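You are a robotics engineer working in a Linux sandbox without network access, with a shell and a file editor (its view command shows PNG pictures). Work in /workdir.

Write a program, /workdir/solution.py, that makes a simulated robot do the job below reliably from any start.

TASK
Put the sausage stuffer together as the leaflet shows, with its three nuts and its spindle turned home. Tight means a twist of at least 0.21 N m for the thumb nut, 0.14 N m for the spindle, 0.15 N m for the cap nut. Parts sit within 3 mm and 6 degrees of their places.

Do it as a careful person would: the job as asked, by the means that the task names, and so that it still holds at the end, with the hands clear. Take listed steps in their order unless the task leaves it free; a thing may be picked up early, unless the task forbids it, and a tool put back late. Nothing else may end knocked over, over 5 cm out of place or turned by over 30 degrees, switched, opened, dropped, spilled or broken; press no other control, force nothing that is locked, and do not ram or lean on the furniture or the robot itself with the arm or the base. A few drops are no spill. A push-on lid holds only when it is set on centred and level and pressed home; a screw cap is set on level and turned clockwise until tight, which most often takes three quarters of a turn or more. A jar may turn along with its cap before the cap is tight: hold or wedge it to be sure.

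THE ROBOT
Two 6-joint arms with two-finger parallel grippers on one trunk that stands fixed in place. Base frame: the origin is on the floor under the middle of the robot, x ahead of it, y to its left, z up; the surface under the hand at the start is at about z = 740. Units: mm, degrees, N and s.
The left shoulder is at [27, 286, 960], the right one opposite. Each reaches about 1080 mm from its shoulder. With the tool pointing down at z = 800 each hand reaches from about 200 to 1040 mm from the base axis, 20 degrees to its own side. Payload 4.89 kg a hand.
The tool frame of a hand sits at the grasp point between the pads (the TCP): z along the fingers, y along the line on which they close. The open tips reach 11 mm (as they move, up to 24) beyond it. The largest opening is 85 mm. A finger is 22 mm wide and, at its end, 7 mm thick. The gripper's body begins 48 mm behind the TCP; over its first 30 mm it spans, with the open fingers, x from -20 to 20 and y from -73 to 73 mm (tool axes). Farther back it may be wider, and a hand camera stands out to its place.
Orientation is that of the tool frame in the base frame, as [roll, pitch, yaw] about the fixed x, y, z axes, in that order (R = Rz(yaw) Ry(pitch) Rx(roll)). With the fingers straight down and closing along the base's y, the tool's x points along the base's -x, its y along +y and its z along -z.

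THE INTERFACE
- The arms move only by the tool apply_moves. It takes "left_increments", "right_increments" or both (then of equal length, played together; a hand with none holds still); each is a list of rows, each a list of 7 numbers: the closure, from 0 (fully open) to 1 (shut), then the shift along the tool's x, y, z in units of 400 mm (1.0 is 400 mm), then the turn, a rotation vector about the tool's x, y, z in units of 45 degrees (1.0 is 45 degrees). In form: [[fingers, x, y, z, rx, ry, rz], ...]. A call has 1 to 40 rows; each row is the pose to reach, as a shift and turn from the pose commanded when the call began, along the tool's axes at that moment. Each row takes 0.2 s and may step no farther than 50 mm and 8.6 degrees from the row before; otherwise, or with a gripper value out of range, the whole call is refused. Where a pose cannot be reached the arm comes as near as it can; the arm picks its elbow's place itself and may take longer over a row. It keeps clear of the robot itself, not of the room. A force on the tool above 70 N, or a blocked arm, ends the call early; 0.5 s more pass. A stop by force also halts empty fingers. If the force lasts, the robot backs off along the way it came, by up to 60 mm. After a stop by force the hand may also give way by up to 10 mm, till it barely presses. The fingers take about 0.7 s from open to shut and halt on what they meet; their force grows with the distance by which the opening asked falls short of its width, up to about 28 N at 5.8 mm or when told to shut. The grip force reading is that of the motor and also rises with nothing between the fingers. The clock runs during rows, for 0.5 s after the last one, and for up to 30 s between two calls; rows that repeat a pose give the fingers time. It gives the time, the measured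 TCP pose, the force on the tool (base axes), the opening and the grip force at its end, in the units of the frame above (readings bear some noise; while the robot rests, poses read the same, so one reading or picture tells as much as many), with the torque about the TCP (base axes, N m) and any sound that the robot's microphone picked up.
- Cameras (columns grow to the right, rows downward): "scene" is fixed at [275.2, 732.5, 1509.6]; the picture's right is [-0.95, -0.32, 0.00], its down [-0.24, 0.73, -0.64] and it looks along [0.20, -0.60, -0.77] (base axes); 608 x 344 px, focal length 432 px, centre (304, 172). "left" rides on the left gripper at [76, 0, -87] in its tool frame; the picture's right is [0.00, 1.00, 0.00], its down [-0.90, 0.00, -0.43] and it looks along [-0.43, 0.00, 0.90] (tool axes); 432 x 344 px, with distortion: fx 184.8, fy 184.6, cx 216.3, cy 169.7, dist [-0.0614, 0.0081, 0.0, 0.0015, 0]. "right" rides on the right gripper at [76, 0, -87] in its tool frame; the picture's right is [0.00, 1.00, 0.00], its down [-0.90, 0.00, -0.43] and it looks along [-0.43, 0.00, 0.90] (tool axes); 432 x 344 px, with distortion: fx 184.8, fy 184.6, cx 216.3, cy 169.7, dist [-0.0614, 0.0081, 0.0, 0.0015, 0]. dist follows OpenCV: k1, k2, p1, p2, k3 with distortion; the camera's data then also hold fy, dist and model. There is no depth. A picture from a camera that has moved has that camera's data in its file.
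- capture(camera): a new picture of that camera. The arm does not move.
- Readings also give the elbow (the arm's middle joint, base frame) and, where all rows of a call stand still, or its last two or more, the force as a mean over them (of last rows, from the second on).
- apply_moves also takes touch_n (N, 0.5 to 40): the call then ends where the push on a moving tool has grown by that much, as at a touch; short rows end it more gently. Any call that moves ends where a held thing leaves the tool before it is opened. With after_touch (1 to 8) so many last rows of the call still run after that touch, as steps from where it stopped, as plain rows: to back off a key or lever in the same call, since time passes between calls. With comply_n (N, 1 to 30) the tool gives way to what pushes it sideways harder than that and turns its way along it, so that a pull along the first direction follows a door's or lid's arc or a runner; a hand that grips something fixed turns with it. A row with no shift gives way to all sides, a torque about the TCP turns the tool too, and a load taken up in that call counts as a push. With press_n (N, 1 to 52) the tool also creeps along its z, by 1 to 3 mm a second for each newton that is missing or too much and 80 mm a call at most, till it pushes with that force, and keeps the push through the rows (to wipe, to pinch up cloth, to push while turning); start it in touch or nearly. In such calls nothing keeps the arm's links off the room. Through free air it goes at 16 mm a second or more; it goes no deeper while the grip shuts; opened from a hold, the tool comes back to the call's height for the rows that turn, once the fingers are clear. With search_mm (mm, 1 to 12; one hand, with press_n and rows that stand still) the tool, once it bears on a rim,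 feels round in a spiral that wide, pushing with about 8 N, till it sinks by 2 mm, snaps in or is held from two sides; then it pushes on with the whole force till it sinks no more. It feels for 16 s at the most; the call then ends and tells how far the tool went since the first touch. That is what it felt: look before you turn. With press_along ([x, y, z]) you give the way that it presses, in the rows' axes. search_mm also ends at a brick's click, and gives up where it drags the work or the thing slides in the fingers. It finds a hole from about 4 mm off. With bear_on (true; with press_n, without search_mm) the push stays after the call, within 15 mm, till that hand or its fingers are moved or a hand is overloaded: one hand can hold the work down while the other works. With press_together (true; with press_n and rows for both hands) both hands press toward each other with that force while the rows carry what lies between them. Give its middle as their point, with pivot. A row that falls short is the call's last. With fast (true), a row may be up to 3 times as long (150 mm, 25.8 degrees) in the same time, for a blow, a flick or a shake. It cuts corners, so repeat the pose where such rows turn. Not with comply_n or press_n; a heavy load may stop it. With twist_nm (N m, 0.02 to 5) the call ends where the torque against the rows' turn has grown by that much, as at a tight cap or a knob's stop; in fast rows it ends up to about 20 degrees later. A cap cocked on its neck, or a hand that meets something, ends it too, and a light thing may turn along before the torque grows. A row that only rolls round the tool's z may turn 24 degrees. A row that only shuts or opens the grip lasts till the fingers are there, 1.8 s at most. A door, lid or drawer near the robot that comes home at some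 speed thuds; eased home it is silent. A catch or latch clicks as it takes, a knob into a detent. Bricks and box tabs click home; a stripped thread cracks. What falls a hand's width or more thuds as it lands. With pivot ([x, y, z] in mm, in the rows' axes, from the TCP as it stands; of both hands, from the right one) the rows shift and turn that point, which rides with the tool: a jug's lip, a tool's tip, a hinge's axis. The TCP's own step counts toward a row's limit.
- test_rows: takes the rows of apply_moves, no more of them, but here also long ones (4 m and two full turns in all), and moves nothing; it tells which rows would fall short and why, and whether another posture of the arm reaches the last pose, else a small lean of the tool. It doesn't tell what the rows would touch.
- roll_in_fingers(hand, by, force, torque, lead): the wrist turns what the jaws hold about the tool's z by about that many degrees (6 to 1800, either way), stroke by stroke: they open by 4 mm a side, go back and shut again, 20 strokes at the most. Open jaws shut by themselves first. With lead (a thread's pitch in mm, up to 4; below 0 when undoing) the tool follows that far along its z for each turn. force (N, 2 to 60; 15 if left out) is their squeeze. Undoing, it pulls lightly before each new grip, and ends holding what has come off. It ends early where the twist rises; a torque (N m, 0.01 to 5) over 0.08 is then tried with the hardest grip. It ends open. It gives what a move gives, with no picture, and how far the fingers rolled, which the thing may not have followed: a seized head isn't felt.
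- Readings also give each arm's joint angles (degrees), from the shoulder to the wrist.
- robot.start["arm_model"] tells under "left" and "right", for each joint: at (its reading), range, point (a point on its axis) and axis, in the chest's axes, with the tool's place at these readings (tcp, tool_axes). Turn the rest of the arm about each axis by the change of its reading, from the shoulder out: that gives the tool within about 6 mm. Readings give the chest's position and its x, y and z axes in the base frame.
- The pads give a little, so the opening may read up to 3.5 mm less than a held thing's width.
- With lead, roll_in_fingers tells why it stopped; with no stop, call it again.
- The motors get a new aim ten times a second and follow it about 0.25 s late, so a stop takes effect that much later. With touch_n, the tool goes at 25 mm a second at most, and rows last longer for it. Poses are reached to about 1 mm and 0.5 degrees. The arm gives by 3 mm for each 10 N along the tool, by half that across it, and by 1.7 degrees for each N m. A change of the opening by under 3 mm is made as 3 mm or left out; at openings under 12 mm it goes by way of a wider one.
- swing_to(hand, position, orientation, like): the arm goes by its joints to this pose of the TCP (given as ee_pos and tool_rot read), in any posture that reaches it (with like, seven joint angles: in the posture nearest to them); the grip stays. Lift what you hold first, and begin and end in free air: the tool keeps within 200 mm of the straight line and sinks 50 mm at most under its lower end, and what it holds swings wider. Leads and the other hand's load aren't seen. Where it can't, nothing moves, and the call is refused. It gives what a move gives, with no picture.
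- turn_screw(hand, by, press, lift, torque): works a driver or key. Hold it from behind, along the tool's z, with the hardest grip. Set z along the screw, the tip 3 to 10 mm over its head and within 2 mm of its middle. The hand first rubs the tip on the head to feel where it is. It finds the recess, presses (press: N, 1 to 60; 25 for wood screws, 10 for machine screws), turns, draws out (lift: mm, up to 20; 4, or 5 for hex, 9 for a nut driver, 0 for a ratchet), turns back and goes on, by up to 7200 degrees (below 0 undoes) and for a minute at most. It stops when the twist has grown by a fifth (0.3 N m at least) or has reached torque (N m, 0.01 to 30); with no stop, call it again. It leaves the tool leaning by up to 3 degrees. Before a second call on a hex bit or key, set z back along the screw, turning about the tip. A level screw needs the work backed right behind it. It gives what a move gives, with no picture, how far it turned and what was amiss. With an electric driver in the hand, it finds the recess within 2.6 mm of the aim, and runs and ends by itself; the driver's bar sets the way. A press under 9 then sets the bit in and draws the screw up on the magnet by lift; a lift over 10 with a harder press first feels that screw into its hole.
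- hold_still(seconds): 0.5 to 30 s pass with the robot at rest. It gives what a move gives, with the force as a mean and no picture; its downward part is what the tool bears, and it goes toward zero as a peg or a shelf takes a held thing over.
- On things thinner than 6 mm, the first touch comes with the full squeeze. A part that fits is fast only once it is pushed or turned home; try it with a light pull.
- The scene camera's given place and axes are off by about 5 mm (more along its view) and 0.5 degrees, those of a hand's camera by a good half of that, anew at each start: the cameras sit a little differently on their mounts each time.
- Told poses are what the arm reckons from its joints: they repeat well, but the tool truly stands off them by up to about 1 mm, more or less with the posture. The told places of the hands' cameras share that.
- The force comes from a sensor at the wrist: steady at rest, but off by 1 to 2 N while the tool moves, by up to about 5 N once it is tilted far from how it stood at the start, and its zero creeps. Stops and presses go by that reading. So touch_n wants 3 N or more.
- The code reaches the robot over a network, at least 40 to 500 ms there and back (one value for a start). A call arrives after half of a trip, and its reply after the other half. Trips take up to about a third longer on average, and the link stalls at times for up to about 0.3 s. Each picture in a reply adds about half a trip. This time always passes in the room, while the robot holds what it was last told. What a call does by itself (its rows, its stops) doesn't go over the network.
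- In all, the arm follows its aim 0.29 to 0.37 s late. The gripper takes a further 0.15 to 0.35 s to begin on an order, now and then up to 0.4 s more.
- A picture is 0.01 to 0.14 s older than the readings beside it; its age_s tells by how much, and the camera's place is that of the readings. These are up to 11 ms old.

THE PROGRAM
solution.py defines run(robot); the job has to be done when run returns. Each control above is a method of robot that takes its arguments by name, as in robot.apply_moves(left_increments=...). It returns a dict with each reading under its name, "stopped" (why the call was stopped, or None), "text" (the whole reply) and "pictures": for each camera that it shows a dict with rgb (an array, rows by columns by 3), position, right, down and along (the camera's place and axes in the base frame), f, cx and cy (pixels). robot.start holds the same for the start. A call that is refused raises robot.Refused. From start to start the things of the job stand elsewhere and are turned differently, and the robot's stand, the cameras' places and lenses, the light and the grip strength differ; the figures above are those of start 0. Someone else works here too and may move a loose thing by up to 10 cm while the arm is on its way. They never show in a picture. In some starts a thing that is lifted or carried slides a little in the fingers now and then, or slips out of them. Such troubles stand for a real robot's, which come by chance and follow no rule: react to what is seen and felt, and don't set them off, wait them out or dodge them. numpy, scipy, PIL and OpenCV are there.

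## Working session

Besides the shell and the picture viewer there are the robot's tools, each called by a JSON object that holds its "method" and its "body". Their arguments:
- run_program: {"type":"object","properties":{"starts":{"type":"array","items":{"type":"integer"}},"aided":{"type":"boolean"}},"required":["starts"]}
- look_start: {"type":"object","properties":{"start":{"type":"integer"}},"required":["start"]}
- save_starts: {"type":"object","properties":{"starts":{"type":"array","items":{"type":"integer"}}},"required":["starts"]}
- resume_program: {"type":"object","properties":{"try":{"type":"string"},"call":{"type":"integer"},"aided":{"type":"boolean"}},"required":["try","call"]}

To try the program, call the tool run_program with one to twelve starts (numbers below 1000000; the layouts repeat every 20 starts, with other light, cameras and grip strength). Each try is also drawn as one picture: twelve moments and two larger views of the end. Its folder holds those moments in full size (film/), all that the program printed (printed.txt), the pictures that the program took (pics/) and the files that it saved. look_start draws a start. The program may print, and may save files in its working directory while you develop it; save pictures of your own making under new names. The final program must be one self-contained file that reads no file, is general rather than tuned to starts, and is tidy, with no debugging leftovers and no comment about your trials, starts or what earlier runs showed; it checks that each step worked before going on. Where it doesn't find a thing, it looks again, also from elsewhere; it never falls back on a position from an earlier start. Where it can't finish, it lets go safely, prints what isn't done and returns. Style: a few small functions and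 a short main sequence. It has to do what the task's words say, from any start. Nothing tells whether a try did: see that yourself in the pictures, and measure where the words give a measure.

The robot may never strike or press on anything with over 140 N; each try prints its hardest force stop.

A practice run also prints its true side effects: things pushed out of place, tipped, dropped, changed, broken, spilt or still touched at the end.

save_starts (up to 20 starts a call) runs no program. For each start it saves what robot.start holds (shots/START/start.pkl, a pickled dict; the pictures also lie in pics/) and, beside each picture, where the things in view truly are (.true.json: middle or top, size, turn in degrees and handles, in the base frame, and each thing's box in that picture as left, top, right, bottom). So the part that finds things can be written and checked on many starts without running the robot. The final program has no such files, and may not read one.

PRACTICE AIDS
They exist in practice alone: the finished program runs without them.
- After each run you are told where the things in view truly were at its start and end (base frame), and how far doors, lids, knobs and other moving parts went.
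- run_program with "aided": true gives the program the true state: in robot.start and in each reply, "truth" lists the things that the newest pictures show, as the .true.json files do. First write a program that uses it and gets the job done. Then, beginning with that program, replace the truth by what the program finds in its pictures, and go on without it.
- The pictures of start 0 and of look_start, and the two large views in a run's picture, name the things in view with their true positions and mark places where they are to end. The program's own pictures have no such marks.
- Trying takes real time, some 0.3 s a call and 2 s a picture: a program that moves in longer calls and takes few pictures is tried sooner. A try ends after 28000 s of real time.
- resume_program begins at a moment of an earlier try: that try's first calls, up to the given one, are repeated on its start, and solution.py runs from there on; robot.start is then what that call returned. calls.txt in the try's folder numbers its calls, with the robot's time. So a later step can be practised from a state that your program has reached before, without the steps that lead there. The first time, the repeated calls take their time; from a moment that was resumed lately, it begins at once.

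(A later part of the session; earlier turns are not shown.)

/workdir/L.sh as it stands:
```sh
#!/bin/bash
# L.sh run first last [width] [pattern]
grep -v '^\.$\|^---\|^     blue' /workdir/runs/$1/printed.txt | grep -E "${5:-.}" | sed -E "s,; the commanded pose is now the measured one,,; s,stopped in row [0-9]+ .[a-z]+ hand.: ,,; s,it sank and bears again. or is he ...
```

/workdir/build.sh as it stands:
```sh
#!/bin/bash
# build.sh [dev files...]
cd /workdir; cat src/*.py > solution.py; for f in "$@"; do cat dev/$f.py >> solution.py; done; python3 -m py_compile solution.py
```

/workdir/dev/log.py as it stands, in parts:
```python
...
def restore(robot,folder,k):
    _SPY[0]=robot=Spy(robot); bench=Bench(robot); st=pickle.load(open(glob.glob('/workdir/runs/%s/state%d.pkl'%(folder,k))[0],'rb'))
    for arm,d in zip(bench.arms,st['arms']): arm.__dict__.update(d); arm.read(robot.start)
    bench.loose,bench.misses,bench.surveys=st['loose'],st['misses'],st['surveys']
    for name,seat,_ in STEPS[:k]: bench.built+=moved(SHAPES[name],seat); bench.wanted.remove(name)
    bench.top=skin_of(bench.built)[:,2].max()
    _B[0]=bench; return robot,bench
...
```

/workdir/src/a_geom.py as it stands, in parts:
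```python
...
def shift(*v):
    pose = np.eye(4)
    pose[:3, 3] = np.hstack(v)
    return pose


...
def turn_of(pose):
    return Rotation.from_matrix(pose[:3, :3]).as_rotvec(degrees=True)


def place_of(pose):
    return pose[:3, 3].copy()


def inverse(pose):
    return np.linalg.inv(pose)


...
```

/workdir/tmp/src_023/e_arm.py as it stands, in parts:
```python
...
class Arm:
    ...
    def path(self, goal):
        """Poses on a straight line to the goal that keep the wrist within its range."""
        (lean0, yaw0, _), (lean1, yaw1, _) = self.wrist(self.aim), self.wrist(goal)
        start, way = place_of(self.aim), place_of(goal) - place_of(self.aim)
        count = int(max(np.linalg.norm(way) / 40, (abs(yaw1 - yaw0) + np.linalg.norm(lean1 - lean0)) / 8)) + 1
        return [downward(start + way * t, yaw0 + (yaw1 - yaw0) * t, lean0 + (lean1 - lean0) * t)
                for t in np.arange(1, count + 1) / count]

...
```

{"method": "resume_program", "body": {"try": "023_start7", "call": 159, "aided": true}}

```text
start 7: the program ran to its end; ended at 479 s after 30 calls; force stops 0; side effects: none; picture: runs/025_start7/film.png
truly, at the start (base frame, mm): stuffer stand middle [523.0, 38.0, 833.0], turned 37.0 degrees; sealing ring middle [436.0, 398.0, 754.0], turned -88.0 degrees; filled barrel middle [562.0, 370.0, 786.0], turned 21.0 degrees; piston middle [425.0, -171.0, 763.0], turned -91.0 degrees; barrel cover middle [615.0, -178.0, 755.0], turned -91.0 degrees; yoke middle [587.0, -346.0, 752.0], turned -171.0 degrees; hand grip middle [518.0, -170.0, 752.0], turned -91.0 degrees; stuffing tube middle [579.0, 280.0, 764.0], turned -87.0 degrees; locking clip middle [441.0, 273.0, 773.0], turned -88.0 degrees; thumb nut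 middle [413.0, -266.0, 750.0], turned -91.0 degrees; thumb nut middle [388.0, -360.0, 750.0], turned -139.0 degrees; spindle middle [506.0, -277.0, 756.0], turned -105.0 degrees; cap nut middle [563.0, -259.0, 752.0], turned -11.0 degrees; sausage stuffer leaflet middle [821.0, 81.0, 873.0], turned -93.0 degrees; spindle tray middle [518.0, -244.0, 753.0], turned -91.0 degrees; barrel tray middle [523.0, 341.0, 752.0], turned -88.0 degrees
truly, at the end (base frame, mm): stuffer stand middle [523.0, 38.0, 833.0], turned 37.0 degrees; sealing ring middle [512.0, 52.0, 794.0], turned -111.0 degrees; filled barrel middle [562.0, 376.0, 786.0], turned 21.0 degrees; piston middle [425.0, -171.0, 763.0], turned -91.0 degrees; barrel cover middle [615.0, -178.0, 755.0], turned -91.0 degrees; yoke middle [587.0, -346.0, 752.0], turned -171.0 degrees; hand grip middle [518.0, -170.0, 752.0], turned -91.0 degrees; stuffing tube middle [569.0, -24.0, 771.0], turned 37.0 degrees; locking clip middle [558.0, -9.0, 783.0], turned 37.0 degrees; thumb nut middle [413.0, -266.0, 750.0], turned -91.0 degrees; thumb nut middle [388.0, -360.0, 750.0], turned -139.0 degrees; spindle middle [506.0, -277.0, 756.0], turned -105.0 degrees; cap nut middle [563.0, -259.0, 752.0], turned -11.0 degrees; sausage stuffer leaflet middle [821.0, 81.0, 873.0], turned -93.0 degrees; spindle tray middle [518.0, -244.0, 753.0], turned -91.0 degrees; barrel tray middle [523.0, 342.0, 752.0], turned -88.0 degrees
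[0 0s] STEP 2 ring
[9 434s]   recognise ring 0.52 [435. 398. 752.] [0. 0. 1.] err[-0.5 -0.   0.5] tilt0 | 0.45 [435. 398. 752.] [0. 0. 1.] err[-0.5 -0.   0.4] tilt0
[9 434s]   fit settle ring q0.83 d [0. 0. 0.] [0. 0. 0.] err[-0.5 -0.   0.5] tilt0 2
[9 434s]   grip ring [35.   0.  -4.5] open 27 angle -12 lean 0 gaps [4.1 7.3 7.7]
[15 450s]   fit grasp ring q0.80 d [ 0.2 -0.1 -0.2] [ 0. -0. -0.] err[-0.3 -0.1  0.3] tilt0 1
[16 452s]   width ring 11.3
[19 458s]   held ring q0.80 [-1.  -0.5  1.3] [-0.  -0.1  0. ] err[ 0.1 -0.4 -1.1] tilt9 (was [-0.6  0.6  0. ])
[19 458s]   fit stand_in_place stand q0.69 d [-0.9  0.4  0. ] [ 0.   0.  -0.1] err[-0.9  0.1  0. ] tilt0 1
[24 470s]   held ring q0.80 [-0.9 -0.5  1.3] [-0.2 -0.2 -0. ] err[ 0.7 -0.5 -1.7] tilt9 (was [ 0.2  0.5 -0.5])
    #25 apply left {'touch_n': 4} p=[499.9, 22.9, 827.5] f=[1.5, 0.0, -0.2] t=[-0.04, 0.23, -0.02] w=11.3 :: stopped in row 1 (left hand): touch
    #26 apply left {'touch_n': 3.5} p=[500.0, 24.7, 827.7] f=[0.4, -0.7, -0.3] t=[0.0, 0.12, -0.03] w=11.3 :: stopped in row 1 (left hand): touch
[30 478s]   fit find_at_seat ring q0.74 d [ 0.1 -0.3  0.6] [-2.7 -2.6 -0. ] err[ 0.5 -0.5  1.1] tilt0 1
[30 478s] DONE ring err[ 0.6 -0.3  0.5] tilt0
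```

```bash
cd /workdir; ./build.sh harness log; rm -rf tmp/src_026; cp -r src tmp/src_026; cat > S.sh <<'E'
#!/bin/bash
# S.sh run : mishaps per start
for d in /workdir/runs/$1_*; do echo "=== $(basename $d)"; awk '/ STEP /{s=$5} !/^\[|^    |^---|^\.$/{print "  ["s"] " substr($0,1,160)} /sound|heard/{print "  ["s"] " substr($0,1,200)}' $d/printed.txt; done
E
chmod +x S.sh
```

```text
(no output)
```

{"method": "run_program", "body": {"starts": [43,45,48,51,53,57,49,56], "aided": true}}

```text
start 43: the program ran to its end; ended at 1356 s after 431 calls; force stops 0; side effects: none; picture: runs/026_start43/film.png
truly, at the start (base frame, mm): stuffer stand middle [604.0, 190.0, 833.0], turned -82.0 degrees; sealing ring middle [473.0, 546.0, 754.0], turned -83.0 degrees; filled barrel middle [583.0, 522.0, 786.0], turned 22.0 degrees; piston middle [476.0, -12.0, 763.0], turned -91.0 degrees; barrel cover middle [666.0, -16.0, 755.0], turned -91.0 degrees; yoke middle [614.0, -176.0, 752.0], turned -1.0 degrees; hand grip middle [569.0, -9.0, 752.0], turned -91.0 degrees; stuffing tube middle [643.0, 396.0, 761.0], turned 3.0 degrees; locking clip middle [489.0, 422.0, 773.0], turned -83.0 degrees; thumb nut middle [499.0, -113.0, 750.0], turned -64.0 degrees; thumb nut middle [497.0, -204.0, 750.0], turned 135.0 degrees; spindle middle [425.0, -81.0, 759.0], turned 12.0 degrees; cap nut middle [633.0, -118.0, 752.0], turned 128.0 degrees; spindle tray middle [571.0, -83.0, 753.0], turned -91.0 degrees; sausage stuffer leaflet middle [866.0, 215.0, 873.0], turned -92.0 degrees; barrel tray middle [565.0, 497.0, 752.0], turned -83.0 degrees
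truly, at the end (base frame, mm): stuffer stand middle [604.0, 190.0, 833.0], turned -82.0 degrees; filled barrel middle [621.0, 192.0, 839.0], turned -29.0 degrees; piston middle [620.0, 192.0, 871.0], turned -83.0 degrees; barrel cover middle [621.0, 192.0, 887.0], turned -82.0 degrees; yoke middle [621.0, 193.0, 906.0], turned 98.0 degrees; hand grip middle [569.0, -9.0, 752.0], turned -91.0 degrees; stuffing tube middle [526.0, 179.0, 771.0], turned -82.0 degrees; locking clip middle [545.0, 182.0, 783.0], turned 98.0 degrees; thumb nut middle [612.0, 257.0, 921.0], turned -80.0 degrees; thumb nut middle [630.0, 127.0, 921.0], turned 73.0 degrees; spindle middle [425.0, -81.0, 759.0], turned -6.0 degrees; cap nut middle [633.0, -118.0, 752.0], turned 128.0 degrees; sausage stuffer leaflet middle [866.0, 215.0, 873.0], turned -92.0 degrees; barrel tray middle [565.0, 497.0, 752.0], turned -83.0 degrees
---------------------------------------------------------------------------------------------------------------------------------------------------------------------------------------------------------------------------------------------------------------------------------------------------------------------------------------------------------------------------------------------------------------------------------------------------------------------------------------------------------------------------------------------------------------------------------------------------------------------------------------------------------------------------------------------------------------------------------------------------------------------------------------------------------------------------------------------------------------------------------------------------------------------------------------------------------------------------------------------------------------------------------------------------------------------------------------------------------------------------------------------------------------------------------------------------------------------------------------------------------------------------------------------------------------------------------------------------------------------------------------------------------------------------------------------------------------------------------------------------------------------------------------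------------------------------------------------------------------------------------------------------------------------------------------------------------------------------------------------------------------------------------------------------------------------------------------------------------------------------------------------------------------------------------------------------------------------------------------------------------------------------------------------------------------------------------------------------------------------------------------------------------------------------------------------------------------------------------------------------------------------------------------------------------------------------------------------------------------------------------------------------------------------------------------------------------------------------------------------------------------------------------------------------------------------------------------------------------

start 45: the program ran to its end; ended at 1626 s after 470 calls; force stops 0; side effects: none; picture: runs/026_start45/film.png
truly, at the start (base frame, mm): stuffer stand middle [580.0, 97.0, 833.0], turned 26.0 degrees; sealing ring middle [495.0, 435.0, 754.0], turned -90.0 degrees; filled barrel middle [636.0, 446.0, 786.0], turned -72.0 degrees; piston middle [485.0, -115.0, 763.0], turned -90.0 degrees; barrel cover middle [688.0, -90.0, 755.0], turned 9.0 degrees; yoke middle [579.0, -371.0, 748.0], turned -172.0 degrees; hand grip middle [578.0, -111.0, 752.0], turned -90.0 degrees; stuffing tube middle [576.0, 319.0, 757.0], turned -42.0 degrees; locking clip middle [495.0, 310.0, 773.0], turned -90.0 degrees; thumb nut middle [509.0, -222.0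, 750.0], turned -45.0 degrees; thumb nut middle [452.0, -273.0, 750.0], turned -171.0 degrees; spindle middle [585.0, -218.0, 756.0], turned 0.0 degrees; cap nut middle [682.0, -170.0, 752.0], turned -13.0 degrees; sausage stuffer leaflet middle [856.0, 117.0, 873.0], turned -89.0 degrees; barrel tray middle [580.0, 375.0, 752.0], turned -90.0 degrees; spindle tray middle [580.0, -184.0, 753.0], turned -90.0 degrees
truly, at the end (base frame, mm): stuffer stand middle [580.0, 98.0, 833.0], turned 26.0 degrees; filled barrel middle [572.0, 113.0, 839.0], turned -107.0 degrees; barrel cover middle [572.0, 113.0, 887.0], turned 5.0 degrees; yoke middle [573.0, 113.0, 906.0], turned -154.0 degrees; hand grip middle [573.0, 113.0, 971.0], turned -81.0 degrees; stuffing tube middle [614.0, 27.0, 771.0], turned 25.0 degrees; locking clip middle [606.0, 44.0, 783.0], turned -154.0 degrees; thumb nut middle [513.0, 85.0, 921.0], turned -31.0 degrees; thumb nut middle [632.0, 142.0, 921.0], turned -144.0 degrees; spindle middle [573.0, 113.0, 940.0], turned -62.0 degrees; cap nut middle [573.0, 113.0, 988.0], turned -15.0 degrees; spindle tray middle [580.0, -184.0, 753.0], turned -90.0 degrees; barrel tray middle [580.0, 375.0, 752.0], turned -90.0 degrees
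------------------------------------------------------------------------------------------------------------------------------------------------------------------------------------------------------------------------------------------------------------------------------------------------------------------------------------------------------------------------------------------------------------------------------------------------------------------------------------------------------------------------------------------------------------------------------------------------------------------------------------------------------------------------------------------------------------------------------------------------------------------------------------------------------------------------------------------------------------------------------------------------------------------------------------------------------------------------------------------------------------------------------------------------------------------------------------------------------------------------------------------------------------------------------------------------------------------------------------------------------------------------------------------------------------------------------------------------------------------------------------------------------------------------------------------------------------------------------------------------------------------------------------------------------------------------------------------------------------------------------------------------------------------------------------------------------------------------------------------------------------------------------------------------------------------------------------------------------------------------------------------------------------------------------------------------------------------------------------------------------------------------------------------------------------------------------------------------------------------------------------------------------------------------------------------------------------------------------------------------------------------------------------------------------------------------------------------------------------------------------------------------------------------------------------------------------------------------------------------------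---------------------------------------------------------------------------------------------------

start 48: the program ran to its end; ended at 1671 s after 511 calls; force stops 0; side effects: none; picture: runs/026_start48/film.png
truly, at the start (base frame, mm): stuffer stand middle [428.0, 214.0, 833.0], turned -176.0 degrees; sealing ring middle [343.0, 549.0, 754.0], turned -91.0 degrees; filled barrel middle [498.0, 545.0, 786.0], turned -91.0 degrees; piston middle [317.0, -24.0, 763.0], turned -87.0 degrees; barrel cover middle [507.0, -16.0, 755.0], turned -87.0 degrees; yoke middle [466.0, -178.0, 752.0], turned 3.0 degrees; hand grip middle [410.0, -15.0, 752.0], turned -87.0 degrees; stuffing tube middle [418.0, 426.0, 757.0], turned 0.0 degrees; locking clip middle [339.0, 424.0, 773.0], turned -91.0 degrees; thumb nut middle [341.0, -113.0, 750.0], turned -93.0 degrees; thumb nut middle [285.0, -147.0, 750.0], turned -55.0 degrees; spindle middle [464.0, -97.0, 756.0], turned 37.0 degrees; cap nut middle [522.0, -105.0, 752.0], turned -87.0 degrees; spindle tray middle [416.0, -89.0, 753.0], turned -87.0 degrees; sausage stuffer leaflet middle [723.0, 144.0, 873.0], turned -89.0 degrees; barrel tray middle [426.0, 487.0, 752.0], turned -91.0 degrees
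truly, at the end (base frame, mm): stuffer stand middle [427.0, 213.0, 833.0], turned -176.0 degrees; filled barrel middle [429.0, 196.0, 839.0], turned -131.0 degrees; barrel cover middle [429.0, 196.0, 887.0], turned -62.0 degrees; yoke middle [429.0, 196.0, 906.0], turned 4.0 degrees; hand grip middle [428.0, 195.0, 971.0], turned -77.0 degrees; stuffing tube middle [422.0, 291.0, 771.0], turned -174.0 degrees; locking clip middle [424.0, 272.0, 783.0], turned -176.0 degrees; thumb nut middle [494.0, 200.0, 921.0], turned -87.0 degrees; thumb nut middle [363.0, 191.0, 921.0], turned -81.0 degrees; spindle middle [429.0, 196.0, 940.0], turned -114.0 degrees; barrel tray middle [426.0, 487.0, 752.0], turned -91.0 degrees; salt shaker middle [700.0, -570.0, 898.0], turned -90.0 degrees; spindle tray middle [416.0, -89.0, 753.0], turned -87.0 degrees
-------------------------------------------------------------------------------------------------------------------------------------------------------------------------------------------------------------------------------------------------------------------------------------------------------------------------------------------------------------------------------------------------------------------------------------------------------------------------------------------------------------------------------------------------------------------------------------------------------------------------------------------------------------------------------------------------------------------------------------------------------------------------------------------------------------------------------------------------------------------------------------------------------------------------------------------------------------------------------------------------------------------------------------------------------------------------------------------------------------------------------------------------------------------------------------------------------------------------------------------------------------------------------------------------------------------------------------------------------------------------------------------------------------------------------------------------------------------------------------------------------------------------------------------------------------------------------------------------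--------------------------------------------------------------------------------------------------------------------------------------------------------------------------------------------------------------------------------------------------------------------------------------------------------------------------------------------------------------------------------------------------------------------------------------------------------------------------------------------------------------------------------------------------------------------------------------------------------------------------------------------------------------------------------------------------------------------------------------------------------------------------------------------------------------------------------------------------------------------------------------------------------------------------------------------------------------------------------------------------

start 51: the program ran to its end; ended at 1827 s after 535 calls; force stops 0; side effects: none; picture: runs/026_start51/film.png
truly, at the start (base frame, mm): stuffer stand middle [516.0, 94.0, 833.0], turned -81.0 degrees; sealing ring middle [445.0, 435.0, 754.0], turned -90.0 degrees; filled barrel middle [600.0, 435.0, 786.0], turned -90.0 degrees; piston middle [435.0, -115.0, 763.0], turned -90.0 degrees; barrel cover middle [645.0, -115.0, 755.0], turned 79.0 degrees; yoke middle [575.0, -277.0, 752.0], turned 0.0 degrees; hand grip middle [528.0, -111.0, 752.0], turned -90.0 degrees; stuffing tube middle [585.0, 252.0, 760.0], turned -63.0 degrees; locking clip middle [445.0, 310.0, 773.0], turned -90.0 degrees; thumb nut middle [461.0, -232.0, 750.0], turned -177.0 degrees; thumb nut middle [451.0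, -304.0, 750.0], turned -96.0 degrees; spindle middle [384.0, -208.0, 758.0], turned 19.0 degrees; cap nut middle [634.0, -229.0, 752.0], turned -52.0 degrees; spindle tray middle [530.0, -185.0, 753.0], turned -90.0 degrees; sausage stuffer leaflet middle [823.0, 202.0, 873.0], turned -91.0 degrees; barrel tray middle [530.0, 375.0, 752.0], turned -90.0 degrees
truly, at the end (base frame, mm): stuffer stand middle [517.0, 93.0, 833.0], turned -81.0 degrees; filled barrel middle [534.0, 96.0, 839.0], turned -125.0 degrees; barrel cover middle [533.0, 97.0, 887.0], turned 103.0 degrees; yoke middle [534.0, 96.0, 906.0], turned 99.0 degrees; hand grip middle [534.0, 96.0, 971.0], turned -84.0 degrees; stuffing tube middle [440.0, 80.0, 771.0], turned 101.0 degrees; locking clip middle [458.0, 84.0, 783.0], turned 99.0 degrees; thumb nut middle [545.0, 31.0, 921.0], turned 163.0 degrees; thumb nut middle [523.0, 161.0, 921.0], turned 23.0 degrees; spindle middle [534.0, 96.0, 940.0], turned -100.0 degrees; spindle tray middle [530.0, -185.0, 753.0], turned -90.0 degrees; barrel tray middle [530.0, 375.0, 752.0], turned -90.0 degrees
------------------------------------------------------------------------------------------------------------------------------------------------------------------------------------------------------------------------------------------------------------------------------------------------------------------------------------------------------------------------------------------------------------------------------------------------------------------------------------------------------------------------------------------------------------------------------------------------------------------------------------------------------------------------------------------------------------------------------------------------------------------------------------------------------------------------------------------------------------------------------------------------------------------------------------------------------------------------------------------------------------------------------------------------------------------------------------------------------------------------------------------------------------------------------------------------------------------------------------------------------------------------------------------------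---------------------------------------------------------------------------------------------------------------------------------------------------------------------------------------------------------------------------------------------------------------------------------------------------------------------------------------------------------------------------------------------------------------------------------------------------------------------------------------------------------------------------------------------------------------------------------------------------------------------------------------------------------------------------------------------------------------------------------------------------------------------------------------------------------------------------------------------------------------------------------------------------------------------------------------------------------------------------------------------------------------------------------------------------------------------------------------------------------------------------------------------------------------------------------------------------------------------------------------------------------------------------------------------------

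start 53: the program ran to its end; ended at 1884 s after 567 calls; force stops 0; side effects: none; picture: runs/026_start53/film.png
truly, at the start (base frame, mm): stuffer stand middle [589.0, 36.0, 833.0], turned -23.0 degrees; sealing ring middle [487.0, 390.0, 754.0], turned -87.0 degrees; filled barrel middle [610.0, 393.0, 786.0], turned 27.0 degrees; piston middle [485.0, -165.0, 763.0], turned -90.0 degrees; barrel cover middle [675.0, -167.0, 755.0], turned -90.0 degrees; yoke middle [654.0, -339.0, 752.0], turned 1.0 degrees; hand grip middle [578.0, -161.0, 752.0], turned -90.0 degrees; stuffing tube middle [631.0, 273.0, 764.0], turned -87.0 degrees; locking clip middle [493.0, 265.0, 773.0], turned -87.0 degrees; thumb nut middle [543.0, -266.0, 750.0], turned 111.0 degrees; thumb nut middle [460.0, -333.0, 750.0], turned 20.0 degrees; spindle middle [412.0, -157.0, 758.0], turned 178.0 degrees; cap nut middle [649.0, -245.0, 752.0], turned 42.0 degrees; barrel tray middle [574.0, 334.0, 752.0], turned -87.0 degrees; spindle tray middle [580.0, -235.0, 753.0], turned -90.0 degrees; sausage stuffer leaflet middle [871.0, 133.0, 873.0], turned -86.0 degrees
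truly, at the end (base frame, mm): stuffer stand middle [588.0, 38.0, 833.0], turned -25.0 degrees; filled barrel middle [595.0, 55.0, 839.0], turned -14.0 degrees; barrel cover middle [595.0, 55.0, 887.0], turned -69.0 degrees; yoke middle [596.0, 54.0, 906.0], turned -24.0 degrees; hand grip middle [596.0, 54.0, 971.0], turned -59.0 degrees; stuffing tube middle [555.0, -32.0, 771.0], turned -27.0 degrees; locking clip middle [564.0, -16.0, 783.0], turned -25.0 degrees; thumb nut middle [535.0, 82.0, 921.0], turned 130.0 degrees; thumb nut middle [656.0, 27.0, 921.0], turned 24.0 degrees; spindle middle [596.0, 54.0, 940.0], turned -121.0 degrees; cap nut middle [596.0, 54.0, 988.0], turned 89.0 degrees; spindle tray middle [580.0, -235.0, 753.0], turned -90.0 degrees; barrel tray middle [574.0, 334.0, 752.0], turned -87.0 degrees
------------------------------------------------------------------------------------------------------------------------------------------------------------------------------------------------------------------------------------------------------------------------------------------------------------------------------------------------------------------------------------------------------------------------------------------------------------------------------------------------------------------------------------------------------------------------------------------------------------------------------------------------------------------------------------------------------------------------------------------------------------------------------------------------------------------------------------------------------------------------------------------------------------------------------------------------------------------------------------------------------------------------------------------------------------------------------------------------------------------------------------------------------------------------------------------------------------------------------------------------------------------------------------------------------------------------------------------------------------------------------------------------------------------------------------------------------------------------------------------------------------------------------------------------------------------------------------------------------------------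---------------------------------------------------------------------------------------------------------------------------------------------------------------------------------------------------------------------------------------------------------------------------------------------------------------------------------------------------------------------------------------------------------------------------------------------------------------------------------------------------------------------------------------------------------------------------------------------------------------------------------------------------------------------------------------------------------------------------------------------------------------------------------------------------------------------------------------------------------------------------------------------------------------------------------------------------------------------------------

start 57: the program ran to its end; ended at 1510 s after 460 calls; force stops 0; side effects: none; picture: runs/026_start57/film.png
truly, at the start (base frame, mm): stuffer stand middle [415.0, 132.0, 833.0], turned -31.0 degrees; sealing ring middle [395.0, 485.0, 754.0], turned -90.0 degrees; filled barrel middle [570.0, 481.0, 786.0], turned -72.0 degrees; piston middle [385.0, -65.0, 763.0], turned -90.0 degrees; barrel cover middle [575.0, -67.0, 755.0], turned -90.0 degrees; yoke middle [525.0, -227.0, 752.0], turned 0.0 degrees; hand grip middle [478.0, -61.0, 752.0], turned -90.0 degrees; stuffing tube middle [533.0, 361.0, 764.0], turned -90.0 degrees; locking clip middle [395.0, 360.0, 773.0], turned -90.0 degrees; thumb nut middle [338.0, -137.0, 750.0], turned 149.0 degrees; thumb nut middle [375.0, -226.0, 750.0], turned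 -90.0 degrees; spindle middle [439.0, -164.0, 756.0], turned -68.0 degrees; cap nut middle [563.0, -142.0, 752.0], turned 17.0 degrees; spindle tray middle [480.0, -135.0, 753.0], turned -90.0 degrees; sausage stuffer leaflet middle [766.0, 203.0, 873.0], turned -90.0 degrees; barrel tray middle [480.0, 425.0, 752.0], turned -90.0 degrees
truly, at the end (base frame, mm): stuffer stand middle [415.0, 132.0, 833.0], turned -31.0 degrees; filled barrel middle [424.0, 147.0, 839.0], turned -104.0 degrees; barrel cover middle [424.0, 147.0, 887.0], turned -76.0 degrees; yoke middle [425.0, 147.0, 906.0], turned -31.0 degrees; hand grip middle [424.0, 148.0, 971.0], turned -84.0 degrees; stuffing tube middle [375.0, 65.0, 771.0], turned -31.0 degrees; locking clip middle [384.0, 82.0, 783.0], turned 149.0 degrees; thumb nut middle [368.0, 181.0, 921.0], turned -160.0 degrees; thumb nut middle [481.0, 113.0, 921.0], turned -73.0 degrees; spindle middle [425.0, 147.0, 940.0], turned -80.0 degrees; cap nut middle [425.0, 147.0, 988.0], turned 40.0 degrees; barrel tray middle [480.0, 425.0, 752.0], turned -90.0 degrees; spindle tray middle [480.0, -135.0, 753.0], turned -90.0 degrees
---------------------------------------------------------------------------------------------------------------------------------------------------------------------------------------------------------------------------------------------------------------------------------------------------------------------------------------------------------------------------------------------------------------------------------------------------------------------------------------------------------------------------------------------------------------------------------------------------------------------------------------------------------------------------------------------------------------------------------------------------------------------------------------------------------------------------------------------------------------------------------------------------------------------------------------------------------------------------------------------------------------------------------------------------------------------------------------------------------------------------------------------------------------------------------------------------------------------------------------------------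------------------------------------------------------------------------------------------------------------------------------------------------------------------------------------------------------------------------------------------------------------------------------------------------------------------------------------------------------------------------------------------------------------------------------------------------------------------------------------------------------------------------------------------------------------------------------------------------------------------------------------------------------------------------------------------------------------------------------------------------------------------------------------------------------------------------------------------------------------------------------------------------------------------------------------------------------------------------------------------------------------------------------------------------------------------------------------------------------------------------------------------------------------------------------------------------------------------------------------------------------------------------------------------------------------------------------------------------

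start 49: the program ran to its end; ended at 1576 s after 462 calls; force stops 0; side effects: none; picture: runs/026_start49/film.png
truly, at the start (base frame, mm): stuffer stand middle [555.0, 136.0, 833.0], turned -77.0 degrees; sealing ring middle [445.0, 485.0, 754.0], turned -90.0 degrees; filled barrel middle [579.0, 489.0, 786.0], turned -29.0 degrees; piston middle [417.0, -71.0, 763.0], turned -88.0 degrees; barrel cover middle [607.0, -68.0, 755.0], turned -88.0 degrees; yoke middle [561.0, -229.0, 752.0], turned 2.0 degrees; hand grip middle [510.0, -65.0, 752.0], turned -88.0 degrees; stuffing tube middle [588.0, 316.0, 761.0], turned -12.0 degrees; locking clip middle [445.0, 360.0, 773.0], turned -90.0 degrees; thumb nut middle [419.0, -156.0, 750.0], turned -39.0 degrees; thumb nut middle [403.0, -248.0, 750.0], turned 165.0 degrees; spindle middle [526.0, -178.0, 756.0], turned -142.0 degrees; cap nut middle [658.0, -157.0, 752.0], turned 82.0 degrees; sausage stuffer leaflet middle [823.0, 191.0, 873.0], turned -92.0 degrees; salt shaker middle [800.0, -620.0, 898.0], turned -90.0 degrees; spindle tray middle [514.0, -138.0, 753.0], turned -88.0 degrees
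truly, at the end (base frame, mm): stuffer stand middle [555.0, 136.0, 833.0], turned -77.0 degrees; filled barrel middle [573.0, 140.0, 839.0], turned -60.0 degrees; barrel cover middle [573.0, 140.0, 887.0], turned -60.0 degrees; yoke middle [573.0, 140.0, 906.0], turned 103.0 degrees; hand grip middle [573.0, 140.0, 971.0], turned -82.0 degrees; stuffing tube middle [478.0, 119.0, 771.0], turned -78.0 degrees; locking clip middle [497.0, 122.0, 783.0], turned 103.0 degrees; thumb nut middle [558.0, 204.0, 921.0], turned -18.0 degrees; thumb nut middle [587.0, 76.0, 921.0], turned -118.0 degrees; spindle middle [573.0, 140.0, 940.0], turned -60.0 degrees; cap nut middle [572.0, 140.0, 988.0], turned 107.0 degrees; barrel tray middle [530.0, 425.0, 752.0], turned -90.0 degrees; spindle tray middle [514.0, -138.0, 753.0], turned -88.0 degrees
--------------------------------------------------------------------------------------------------------------------------------------------------------------------------------------------------------------------------------------------------------------------------------------------------------------------------------------------------------------------------------------------------------------------------------------------------------------------------------------------------------------------------------------------------------------------------------------------------------------------------------------------------------------------------------------------------------------------------------------------------------------------------------------------------------------------------------------------------------------------------------------------------------------------------------------------------------------------------------------------------------------------------------------------------------------------------------------------------------------------------------------------------------------------------------------------------------------------------------------------------------------------------------------------------------------------------------------------------------------------------------------------------------------------------------------------------------------------------------------------------------------------------------------------------------------------------------------------------------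-------------------------------------------------------------------------------------------------------------------------------------------------------------------------------------------------------------------------------------------------------------------------------------------------------------------------------------------------------------------------------------------------------------------------------------------------------------------------------------------------------------------------------------------------------------------------------------------------------------------------------------------------------------------------------------------------------------------------------------------------------------------------------------------------------------------------------------------------------------------------------------------------------------------------------------------------------------------------------------------

start 56: the program ran to its end; ended at 1565 s after 459 calls; force stops 0; side effects: none; picture: runs/026_start56/film.png
truly, at the start (base frame, mm): stuffer stand middle [461.0, 256.0, 833.0], turned -73.0 degrees; sealing ring middle [345.0, 585.0, 754.0], turned -90.0 degrees; filled barrel middle [475.0, 553.0, 786.0], turned -109.0 degrees; piston middle [325.0, 46.0, 763.0], turned -90.0 degrees; barrel cover middle [515.0, 44.0, 755.0], turned -90.0 degrees; yoke middle [467.0, -224.0, 748.0], turned 176.0 degrees; hand grip middle [418.0, 50.0, 752.0], turned -90.0 degrees; stuffing tube middle [483.0, 461.0, 764.0], turned -90.0 degrees; locking clip middle [345.0, 460.0, 773.0], turned -90.0 degrees; thumb nut middle [316.0, -49.0, 750.0], turned -90.0 degrees; thumb nut middle [284.0, -115.0,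 750.0], turned -13.0 degrees; spindle middle [378.0, -54.0, 756.0], turned -174.0 degrees; cap nut middle [546.0, -31.0, 752.0], turned -50.0 degrees; sausage stuffer leaflet middle [723.0, 339.0, 873.0], turned -95.0 degrees; barrel tray middle [430.0, 525.0, 752.0], turned -90.0 degrees; spindle tray middle [421.0, -24.0, 753.0], turned -90.0 degrees
truly, at the end (base frame, mm): stuffer stand middle [461.0, 256.0, 833.0], turned -73.0 degrees; filled barrel middle [478.0, 262.0, 839.0], turned -152.0 degrees; barrel cover middle [478.0, 262.0, 887.0], turned -73.0 degrees; yoke middle [479.0, 261.0, 906.0], turned -73.0 degrees; hand grip middle [478.0, 262.0, 971.0], turned -87.0 degrees; stuffing tube middle [386.0, 234.0, 771.0], turned -75.0 degrees; locking clip middle [404.0, 240.0, 783.0], turned 107.0 degrees; thumb nut middle [458.0, 325.0, 921.0], turned -115.0 degrees; thumb nut middle [497.0, 199.0, 921.0], turned 19.0 degrees; spindle middle [479.0, 261.0, 940.0], turned -76.0 degrees; cap nut middle [479.0, 261.0, 988.0], turned -18.0 degrees; barrel tray middle [429.0, 525.0, 752.0], turned -90.0 degrees; salt shaker middle [700.0, -520.0, 898.0], turned -90.0 degrees
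------------------------------------------------------------------------------------------------------------------------------------------------------------------------------------------------------------------------------------------------------------------------------------------------------------------------------------------------------------------------------------------------------------------------------------------------------------------------------------------------------------------------------------------------------------------------------------------------------------------------------------------------------------------------------------------------------------------------------------------------------------------------------------------------------------------------------------------------------------------------------------------------------------------------------------------------------------------------------------------------------------------------------------------------------------------------------------------------------------------------------------------------------------------------------------------------------------------------------------------------------------------------------------------------------------------------------------------------------------------------------------------------------------------------------------------------------------------------------------------------------------------------------------------------------------------------------------------------------------------------------------------------------------------------------------------------------------------------------------------------------------------------------------------------------------------------------------------------------------------------------------------------------------------------------------------------------------------------------------------------------------------------------------------------------------------------------------------------------------------------------------------------------------------------------------------------------------------------------------------------------------------------------------------------------------------------------------------------------------------------------------------------------------------------------------------------------------------------------------------------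---------------------------------------------------------------------------------------------------
```

```bash
cd /workdir; ./S.sh 026; ./L.sh 026_start43 1 400 220 | sed -n '/STEP 9/,$p' | grep -v 'find_at_seat\|stand_in_place\|survey'
```

```text
=== 026_start43
  [clip] the clip slipped out of the fingers
  [clip] the left arm was stopped on its way
  [ring] something is in the left hand's way
  [ring] something is in the left hand's way
  [spindle] the right arm doesn't reach its aim
  [spindle] the right arm doesn't reach its aim
  [spindle] the right arm doesn't reach its aim
  [spindle] the right arm doesn't reach its aim
  [spindle] the right arm doesn't reach its aim
  [spindle] the right arm doesn't reach its aim
  [spindle] Stopped: the spindle can't be put on. Not put on: spindle, hand grip, cap nut.
  [spindle] The hands may not be clear: the right arm doesn't reach its aim.
=== 026_start45
  [cap] The sausage stuffer is put together.
=== 026_start48
  [yoke] the yoke isn't in its seat
  [cap] The sausage stuffer is put together.
=== 026_start49
  [cap] The sausage stuffer is put together.
=== 026_start51
  [tube] the tube slipped out of the fingers
  [cap] The sausage stuffer is put together.
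=== 026_start53
  [yoke] something is in the right hand's way
  [cap] The sausage stuffer is put together.
=== 026_start56
  [cap] The sausage stuffer is put together.
=== 026_start57
  [cap] The sausage stuffer is put together.
[423 1345s] STEP 9 spindle
the right arm doesn't reach its aim
the right arm doesn't reach its aim
the right arm doesn't reach its aim
the right arm doesn't reach its aim
the right arm doesn't reach its aim
the right arm doesn't reach its aim
Stopped: the spindle can't be put on. Not put on: spindle, hand grip, cap nut.
The hands may not be clear: the right arm doesn't reach its aim.
```

```bash
cd /workdir; ./L.sh 026_start43 1 400 220 | tail -22 | head -14; sed -n '415,440p' runs/026_start43/calls.txt | cut -c1-420; ./L.sh 026_start43 1 400 220 | sed -n '/STEP 1 /,/STEP 3/p' | grep -v 'find_at_seat\|stand_in_place\|survey'
```

```text
[403 1164s] fit grasp thumb nut q0.74 d [ 0.3 -0.4 0.1] [ 0. -0. 0.] err[-0.1 -0.3 0.6] tilt0 1
[404 1167s] width thumb nut 29.2
[407 1173s] held thumb nut q0.81 [-1.2 -0.2 4.4] [-0. -0.3 -0. ] err[ 0.2 1.1 -2.1] tilt0 (was [-0.9 0.5 2.3])
[407 1173s] fit stand_in_place stand q0.66 d [0. 0.1 0. ] [0. 0. 0.1] err[-0.8 -0.2 0. ] tilt0 1
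[412 1181s] held thumb nut q0.77 [ 1.4 -0.1 -1.5] [ 0. 0.8 -0. ] err[-0.5 -0.3 0.1] tilt1 (was [ 0.5 0.6 -1.4])
 #413 apply right {'touch_n': 5} p=[610.4, 257.2, 952.2] f=[-0.1, 0.4, -0.3] w=28.8 :: touch
[413 1184s] push_in True left [-0. -0.2 0.7] angle -4 gap 16.8
 #414 apply right {'press_n': 4} p=[611.5, 258.8, 950.5] f=[1.1, 1.4, 3.7] w=28.8 :: 
 #415 apply right {'touch_n': 4} p=[611.5, 258.8, 950.5] f=[0.4, 0.5, 1.0] w=28.8 :: touch
 #418 roll_ right {'hand': 'right', 'by': 1800, 'lead': 1.25, 'torque': 0.3} p=[611.5, 257.3, 945.1] f=[-0.1, 0.2, 1.1] w=44.4 :: fingers rolled: 1050.0 | strokes: 7
 #421 roll_ right {'hand': 'right', 'by': 1800, 'lead': 1.25, 'torque': 0.3} p=[611.4, 257.9, 942.0] f=[0.1, 0.1, 0.3] w=43.6 :: fingers rolled: 1021.0 | strokes: 8 | stopped: the twist at the wrist rose to the torque as
[423 1345s] fit find_at_seat thumb nut q0.73 d [-0.1 0.1 0.2] [-0.7 0.8 -0. ] err[-0.5 0.6 -0.3] tilt0 1
[423 1345s] DONE thumb nut err[-0.1 0.4 -0.5] tilt0
[423 1345s] STEP 9 spindle
415 1188.7 s apply_moves
416 1190.5 s apply_moves
417 1195.0 s apply_moves
418 1261.2 s roll_in_fingers
419 1265.8 s apply_moves
420 1267.4 s apply_moves
421 1343.1 s roll_in_fingers
422 1345.0 s apply_moves
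423 1345.4 s capture
424 1347.6 s apply_moves
425 1348.8 s apply_moves
426 1349.9 s apply_moves
427 1351.1 s apply_moves
428 1352.2 s apply_moves
429 1353.4 s apply_moves
430 1354.5 s apply_moves
431 1355.7 s apply_moves
[66 180s] STEP 1 clip
[75 202s] recognise clip 0.16 [489. 422. 745.] [0. 0. 1.] err[-0.2 -0.4 0.6] tilt0 | 0.03 [575. 255. 747.] [-0.99 -0.14 -0. ] err[ 57. -170.8 -25.6] tilt0
[75 202s] fit settle clip q0.70 d [-0. 0. 0.] [0. 0. 0.] err[-0.3 -0.4 0. ] tilt0 2
[75 202s] grip clip [-0. 0. 42.] open 21 angle 79 lean 0 gaps [28.3 30. 42.2]
[80 214s] fit grasp clip q0.84 d [-0.3 0.2 0. ] [-0.3 0. 0.1] err[-0.4 -0.2 0. ] tilt0 1
[81 217s] width clip 4.8
 #89 apply left {'touch_n': 5} p=[546.2, 181.6, 830.7] f=[0.3, -0.4, 0.7] w=4.8 :: touch
 #90 apply left {'press_n': 8} p=[546.0, 181.4, 830.6] f=[-1.1, 2.2, 9.5] w=4.8 :: 
 #91 apply left {'press_n': 9, 'search_mm': 3} p=[546.7, 183.5, 830.6] f=[-0.9, -0.5, 0.0] w=5.2 :: went [0.7, 2.3, -0.3] | SANK
 #92 apply left {'touch_n': 5} p=[546.6, 183.4, 830.4] f=[0.0, -1.3, -0.4] w=5.2 :: touch
[92 250s] push_in False left [-1.1 -2. -9.5] angle -70 gap 7.3
the clip slipped out of the fingers
 #94 apply left {} p=[546.5, 183.7, 885.0] f=[0.4, -0.3, -0.5] w=0.0 :: the held thing left the tool
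the left arm was stopped on its way
[101 270s] DONE clip err[ 0.5 -0.7 0. ] tilt0
[101 270s] STEP 2 ring
[110 292s] recognise ring 0.56 [473. 546. 752.] [0. 0. 1.] err[0.4 0. 0.7] tilt0 | 0.51 [473. 546. 752.] [0. 0. 1.] err[ 0.4 -0. 0.7] tilt0
[110 292s] fit settle ring q0.85 d [0. 0. 0.] [0. 0. 0.] err[0.4 0. 0.5] tilt0 2
[110 292s] grip ring [35. 0. -4.5] open 27 angle -31 lean 0 gaps [2.8 4.1 8.1]
 #113 apply left {'touch_n': 7} p=[473.2, 510.5, 775.7] f=[0.2, 0.4, 0.8] w=27.2 :: touch
[113 309s] width ring 27.2
something is in the left hand's way
[157 435s] recognise ring 0.62 [473. 546. 752.] [0. 0. 1.] err[ 0.3 -0. 0.7] tilt0 | 0.54 [473. 546. 752.] [0. 0. 1.] err[ 0.3 -0. 0.6] tilt0
[157 435s] fit settle ring q0.87 d [-0. 0. 0.] [0. 0. 0.] err[ 0.3 -0. 0.5] tilt0 2
[157 435s] grip ring [35. 0. -4.5] open 27 angle -31 lean 0 gaps [2.1 4.1 8.1]
 #160 apply left {'touch_n': 7} p=[472.6, 511.1, 775.7] f=[0.6, 0.3, 1.5] w=26.8 :: touch
[160 451s] width ring 26.8
something is in the left hand's way
[204 577s] recognise ring 0.60 [474. 546. 752.] [0. 0. 1.] err[ 0.5 -0.2 0.5] tilt0 | 0.54 [473. 546. 752.] [0. 0. 1.] err[ 0.5 -0.1 0.4] tilt0
[204 577s] fit settle ring q0.87 d [-0. 0. 0.] [ 0. 0. -0.] err[ 0.5 -0.2 0.5] tilt0 2
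[204 577s] grip ring [35. 0. -4.5] open 27 angle -31 lean 0 gaps [4.1 4.4 7.6]
[211 596s] fit grasp ring q0.74 d [ 0. 0.6 -0.4] [-0. -0.1 -0. ] err[0.5 0.4 0.1] tilt0 1
[212 598s] width ring 11.2
[215 604s] held ring q0.76 [-1.6 -0.4 1.8] [ 0. -1.2 0. ] err[ 0.6 -0. -1.6] tilt10 (was [-0.2 1.4 0.1])
[220 616s] held ring q0.78 [ 0.1 -0.2 -0. ] [0. 0.9 0. ] err[ 1.1 -0. -1.9] tilt9 (was [ 1.3 0.1 -1.9])
 #221 apply left {'touch_n': 4} p=[601.7, 166.8, 828.3] f=[0.4, -0.4, 1.3] w=11.2 :: touch
 #222 apply left {'touch_n': 3.5} p=[603.3, 167.9, 828.1] f=[0.4, -0.7, 0.4] w=11.2 :: touch
[226 626s] DONE ring err[0.2 0.1 0.5] tilt0
[226 626s] STEP 3 barrel
```

View /workdir/runs/026_start43/film.png

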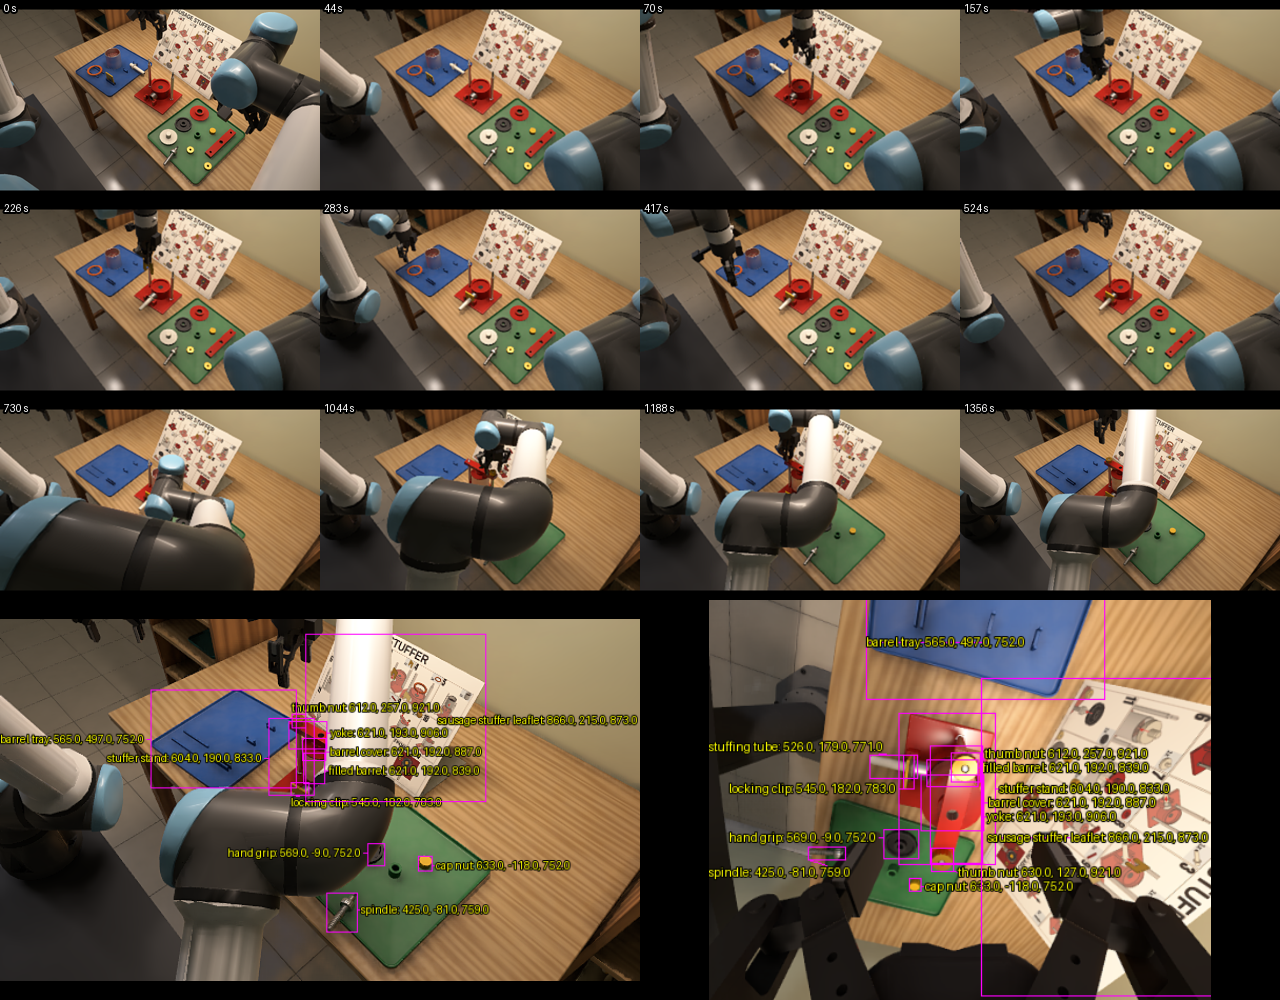

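```bash
cd /workdir; cat > dev/t1.py <<'E'

def run(robot):
    r=robot.start; print(r['text'][:900])
    robot,bench=restore(robot,'026_start43',9)
    arm=bench.arms[1]; arm.closure=0
    def test(goal):
        steps=[inverse(arm.aim)@p for p in arm.path(goal)]
        rows=[[arm.closure,*map(float,place_of(s)/400),*map(float,turn_of(s)/45)] for s in steps]
        print(place_of(goal),robot.test_rows(right_increments=rows)['text'][:400])
    test(shift(Z*50)@arm.aim)
    test(shift(0,-200,20)@arm.aim)
E
./build.sh harness log t1
```

```text
(no output)
```

{"method": "resume_program", "body": {"try": "026_start43", "call": 425, "aided": true}}

```text
start 43: the program ran to its end; ended at 1350 s after 2 calls; force stops 0; side effects: none; picture: runs/027_start43/film.png
truly, at the start (base frame, mm): stuffer stand middle [604.0, 190.0, 833.0], turned -82.0 degrees; sealing ring middle [473.0, 546.0, 754.0], turned -83.0 degrees; filled barrel middle [583.0, 522.0, 786.0], turned 22.0 degrees; piston middle [476.0, -12.0, 763.0], turned -91.0 degrees; barrel cover middle [666.0, -16.0, 755.0], turned -91.0 degrees; yoke middle [614.0, -176.0, 752.0], turned -1.0 degrees; hand grip middle [569.0, -9.0, 752.0], turned -91.0 degrees; stuffing tube middle [643.0, 396.0, 761.0], turned 3.0 degrees; locking clip middle [489.0, 422.0, 773.0], turned -83.0 degrees; thumb nut middle [499.0, -113.0, 750.0], turned -64.0 degrees; thumb nut middle [497.0, -204.0, 750.0], turned 135.0 degrees; spindle middle [425.0, -81.0, 759.0], turned 12.0 degrees; cap nut middle [633.0, -118.0, 752.0], turned 128.0 degrees; spindle tray middle [571.0, -83.0, 753.0], turned -91.0 degrees; sausage stuffer leaflet middle [866.0, 215.0, 873.0], turned -92.0 degrees; barrel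 tray middle [565.0, 497.0, 752.0], turned -83.0 degrees
truly, at the end (base frame, mm): stuffer stand middle [604.0, 190.0, 833.0], turned -82.0 degrees; sealing ring middle [621.0, 192.0, 794.0], turned -120.0 degrees; filled barrel middle [621.0, 192.0, 839.0], turned -29.0 degrees; piston middle [620.0, 192.0, 871.0], turned -83.0 degrees; barrel cover middle [621.0, 192.0, 887.0], turned -82.0 degrees; yoke middle [621.0, 193.0, 906.0], turned 98.0 degrees; hand grip middle [569.0, -9.0, 752.0], turned -91.0 degrees; stuffing tube middle [526.0, 179.0, 771.0], turned -82.0 degrees; locking clip middle [545.0, 182.0, 783.0], turned 98.0 degrees; thumb nut middle [612.0, 257.0, 921.0], turned -80.0 degrees; thumb nut middle [630.0, 127.0, 921.0], turned 73.0 degrees; spindle middle [425.0, -81.0, 759.0], turned -6.0 degrees; cap nut middle [633.0, -118.0, 752.0], turned 128.0 degrees; sausage stuffer leaflet middle [866.0, 215.0, 873.0], turned -92.0 degrees; barrel tray middle [565.0, 497.0, 752.0], turned -83.0 degrees; spindle tray middle [570.0, -83.0, 753.0], turned -91.0 degrees
time_s: 1348.8
left_ee_pos: [400.6, 579.9, 1069.0]
left_tool_rot: [-179.8, -0.1, -134.1]
left_contact_force: [0.8, 0.3, -0.1]
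left_wrist_torque: [-0.02, 0.09, 0.01]
left_width: 85.2
left_finger_force: 0.1
left_joint angles: [-46.2, -18.8, 0.0, 116.3, 97.4, 89.8, -0.3]
left_elbow: [-30.1, 316.0, 1361.8]
right_ee_pos: [610.6, 256.8, 1012.2]
right_tool_rot: [179.6, 0.6, 111.0]
right_contact_force: [-0.3, -0.1, 0.0]
right_wrist_torque: [0.01, -0.04, -0.01]
right_width: 84.8
right_finger_force: 0.1
right_joint angles: [42.2, 68.4, 0.0, 1.1, 69.6, 90.7, 111.2]
right_elbow: [348.0, -149.0, 1116.9]
right hand out of reach, approached as far as the arm can: row 1 (row 1: joint 3 at its end (1 is at the shoulder); short by 23.0 mm and 0.0 degrees)
right joints allow a turn about the tool's z of: [60.0, -280.0]
chest position: [0.0, -0.0, 960.0]
chest axes: [[1.0, 0.0, 0.0], [0.0, 1.0, 0.0], [0.0, 
[ 610.6  256.8 1062.2] right hand would fall short: row 1, 2 (row 1: joint 3 at its end (1 is at the shoulder); short by 17.0 mm and 0.0 degrees; no clear posture reaches the last pose from here; it does with the tool turned by [27.0, -12.0, 0.0] degrees about the base axes)
[ 610.6   56.8 1032.2] every row is in reach
```

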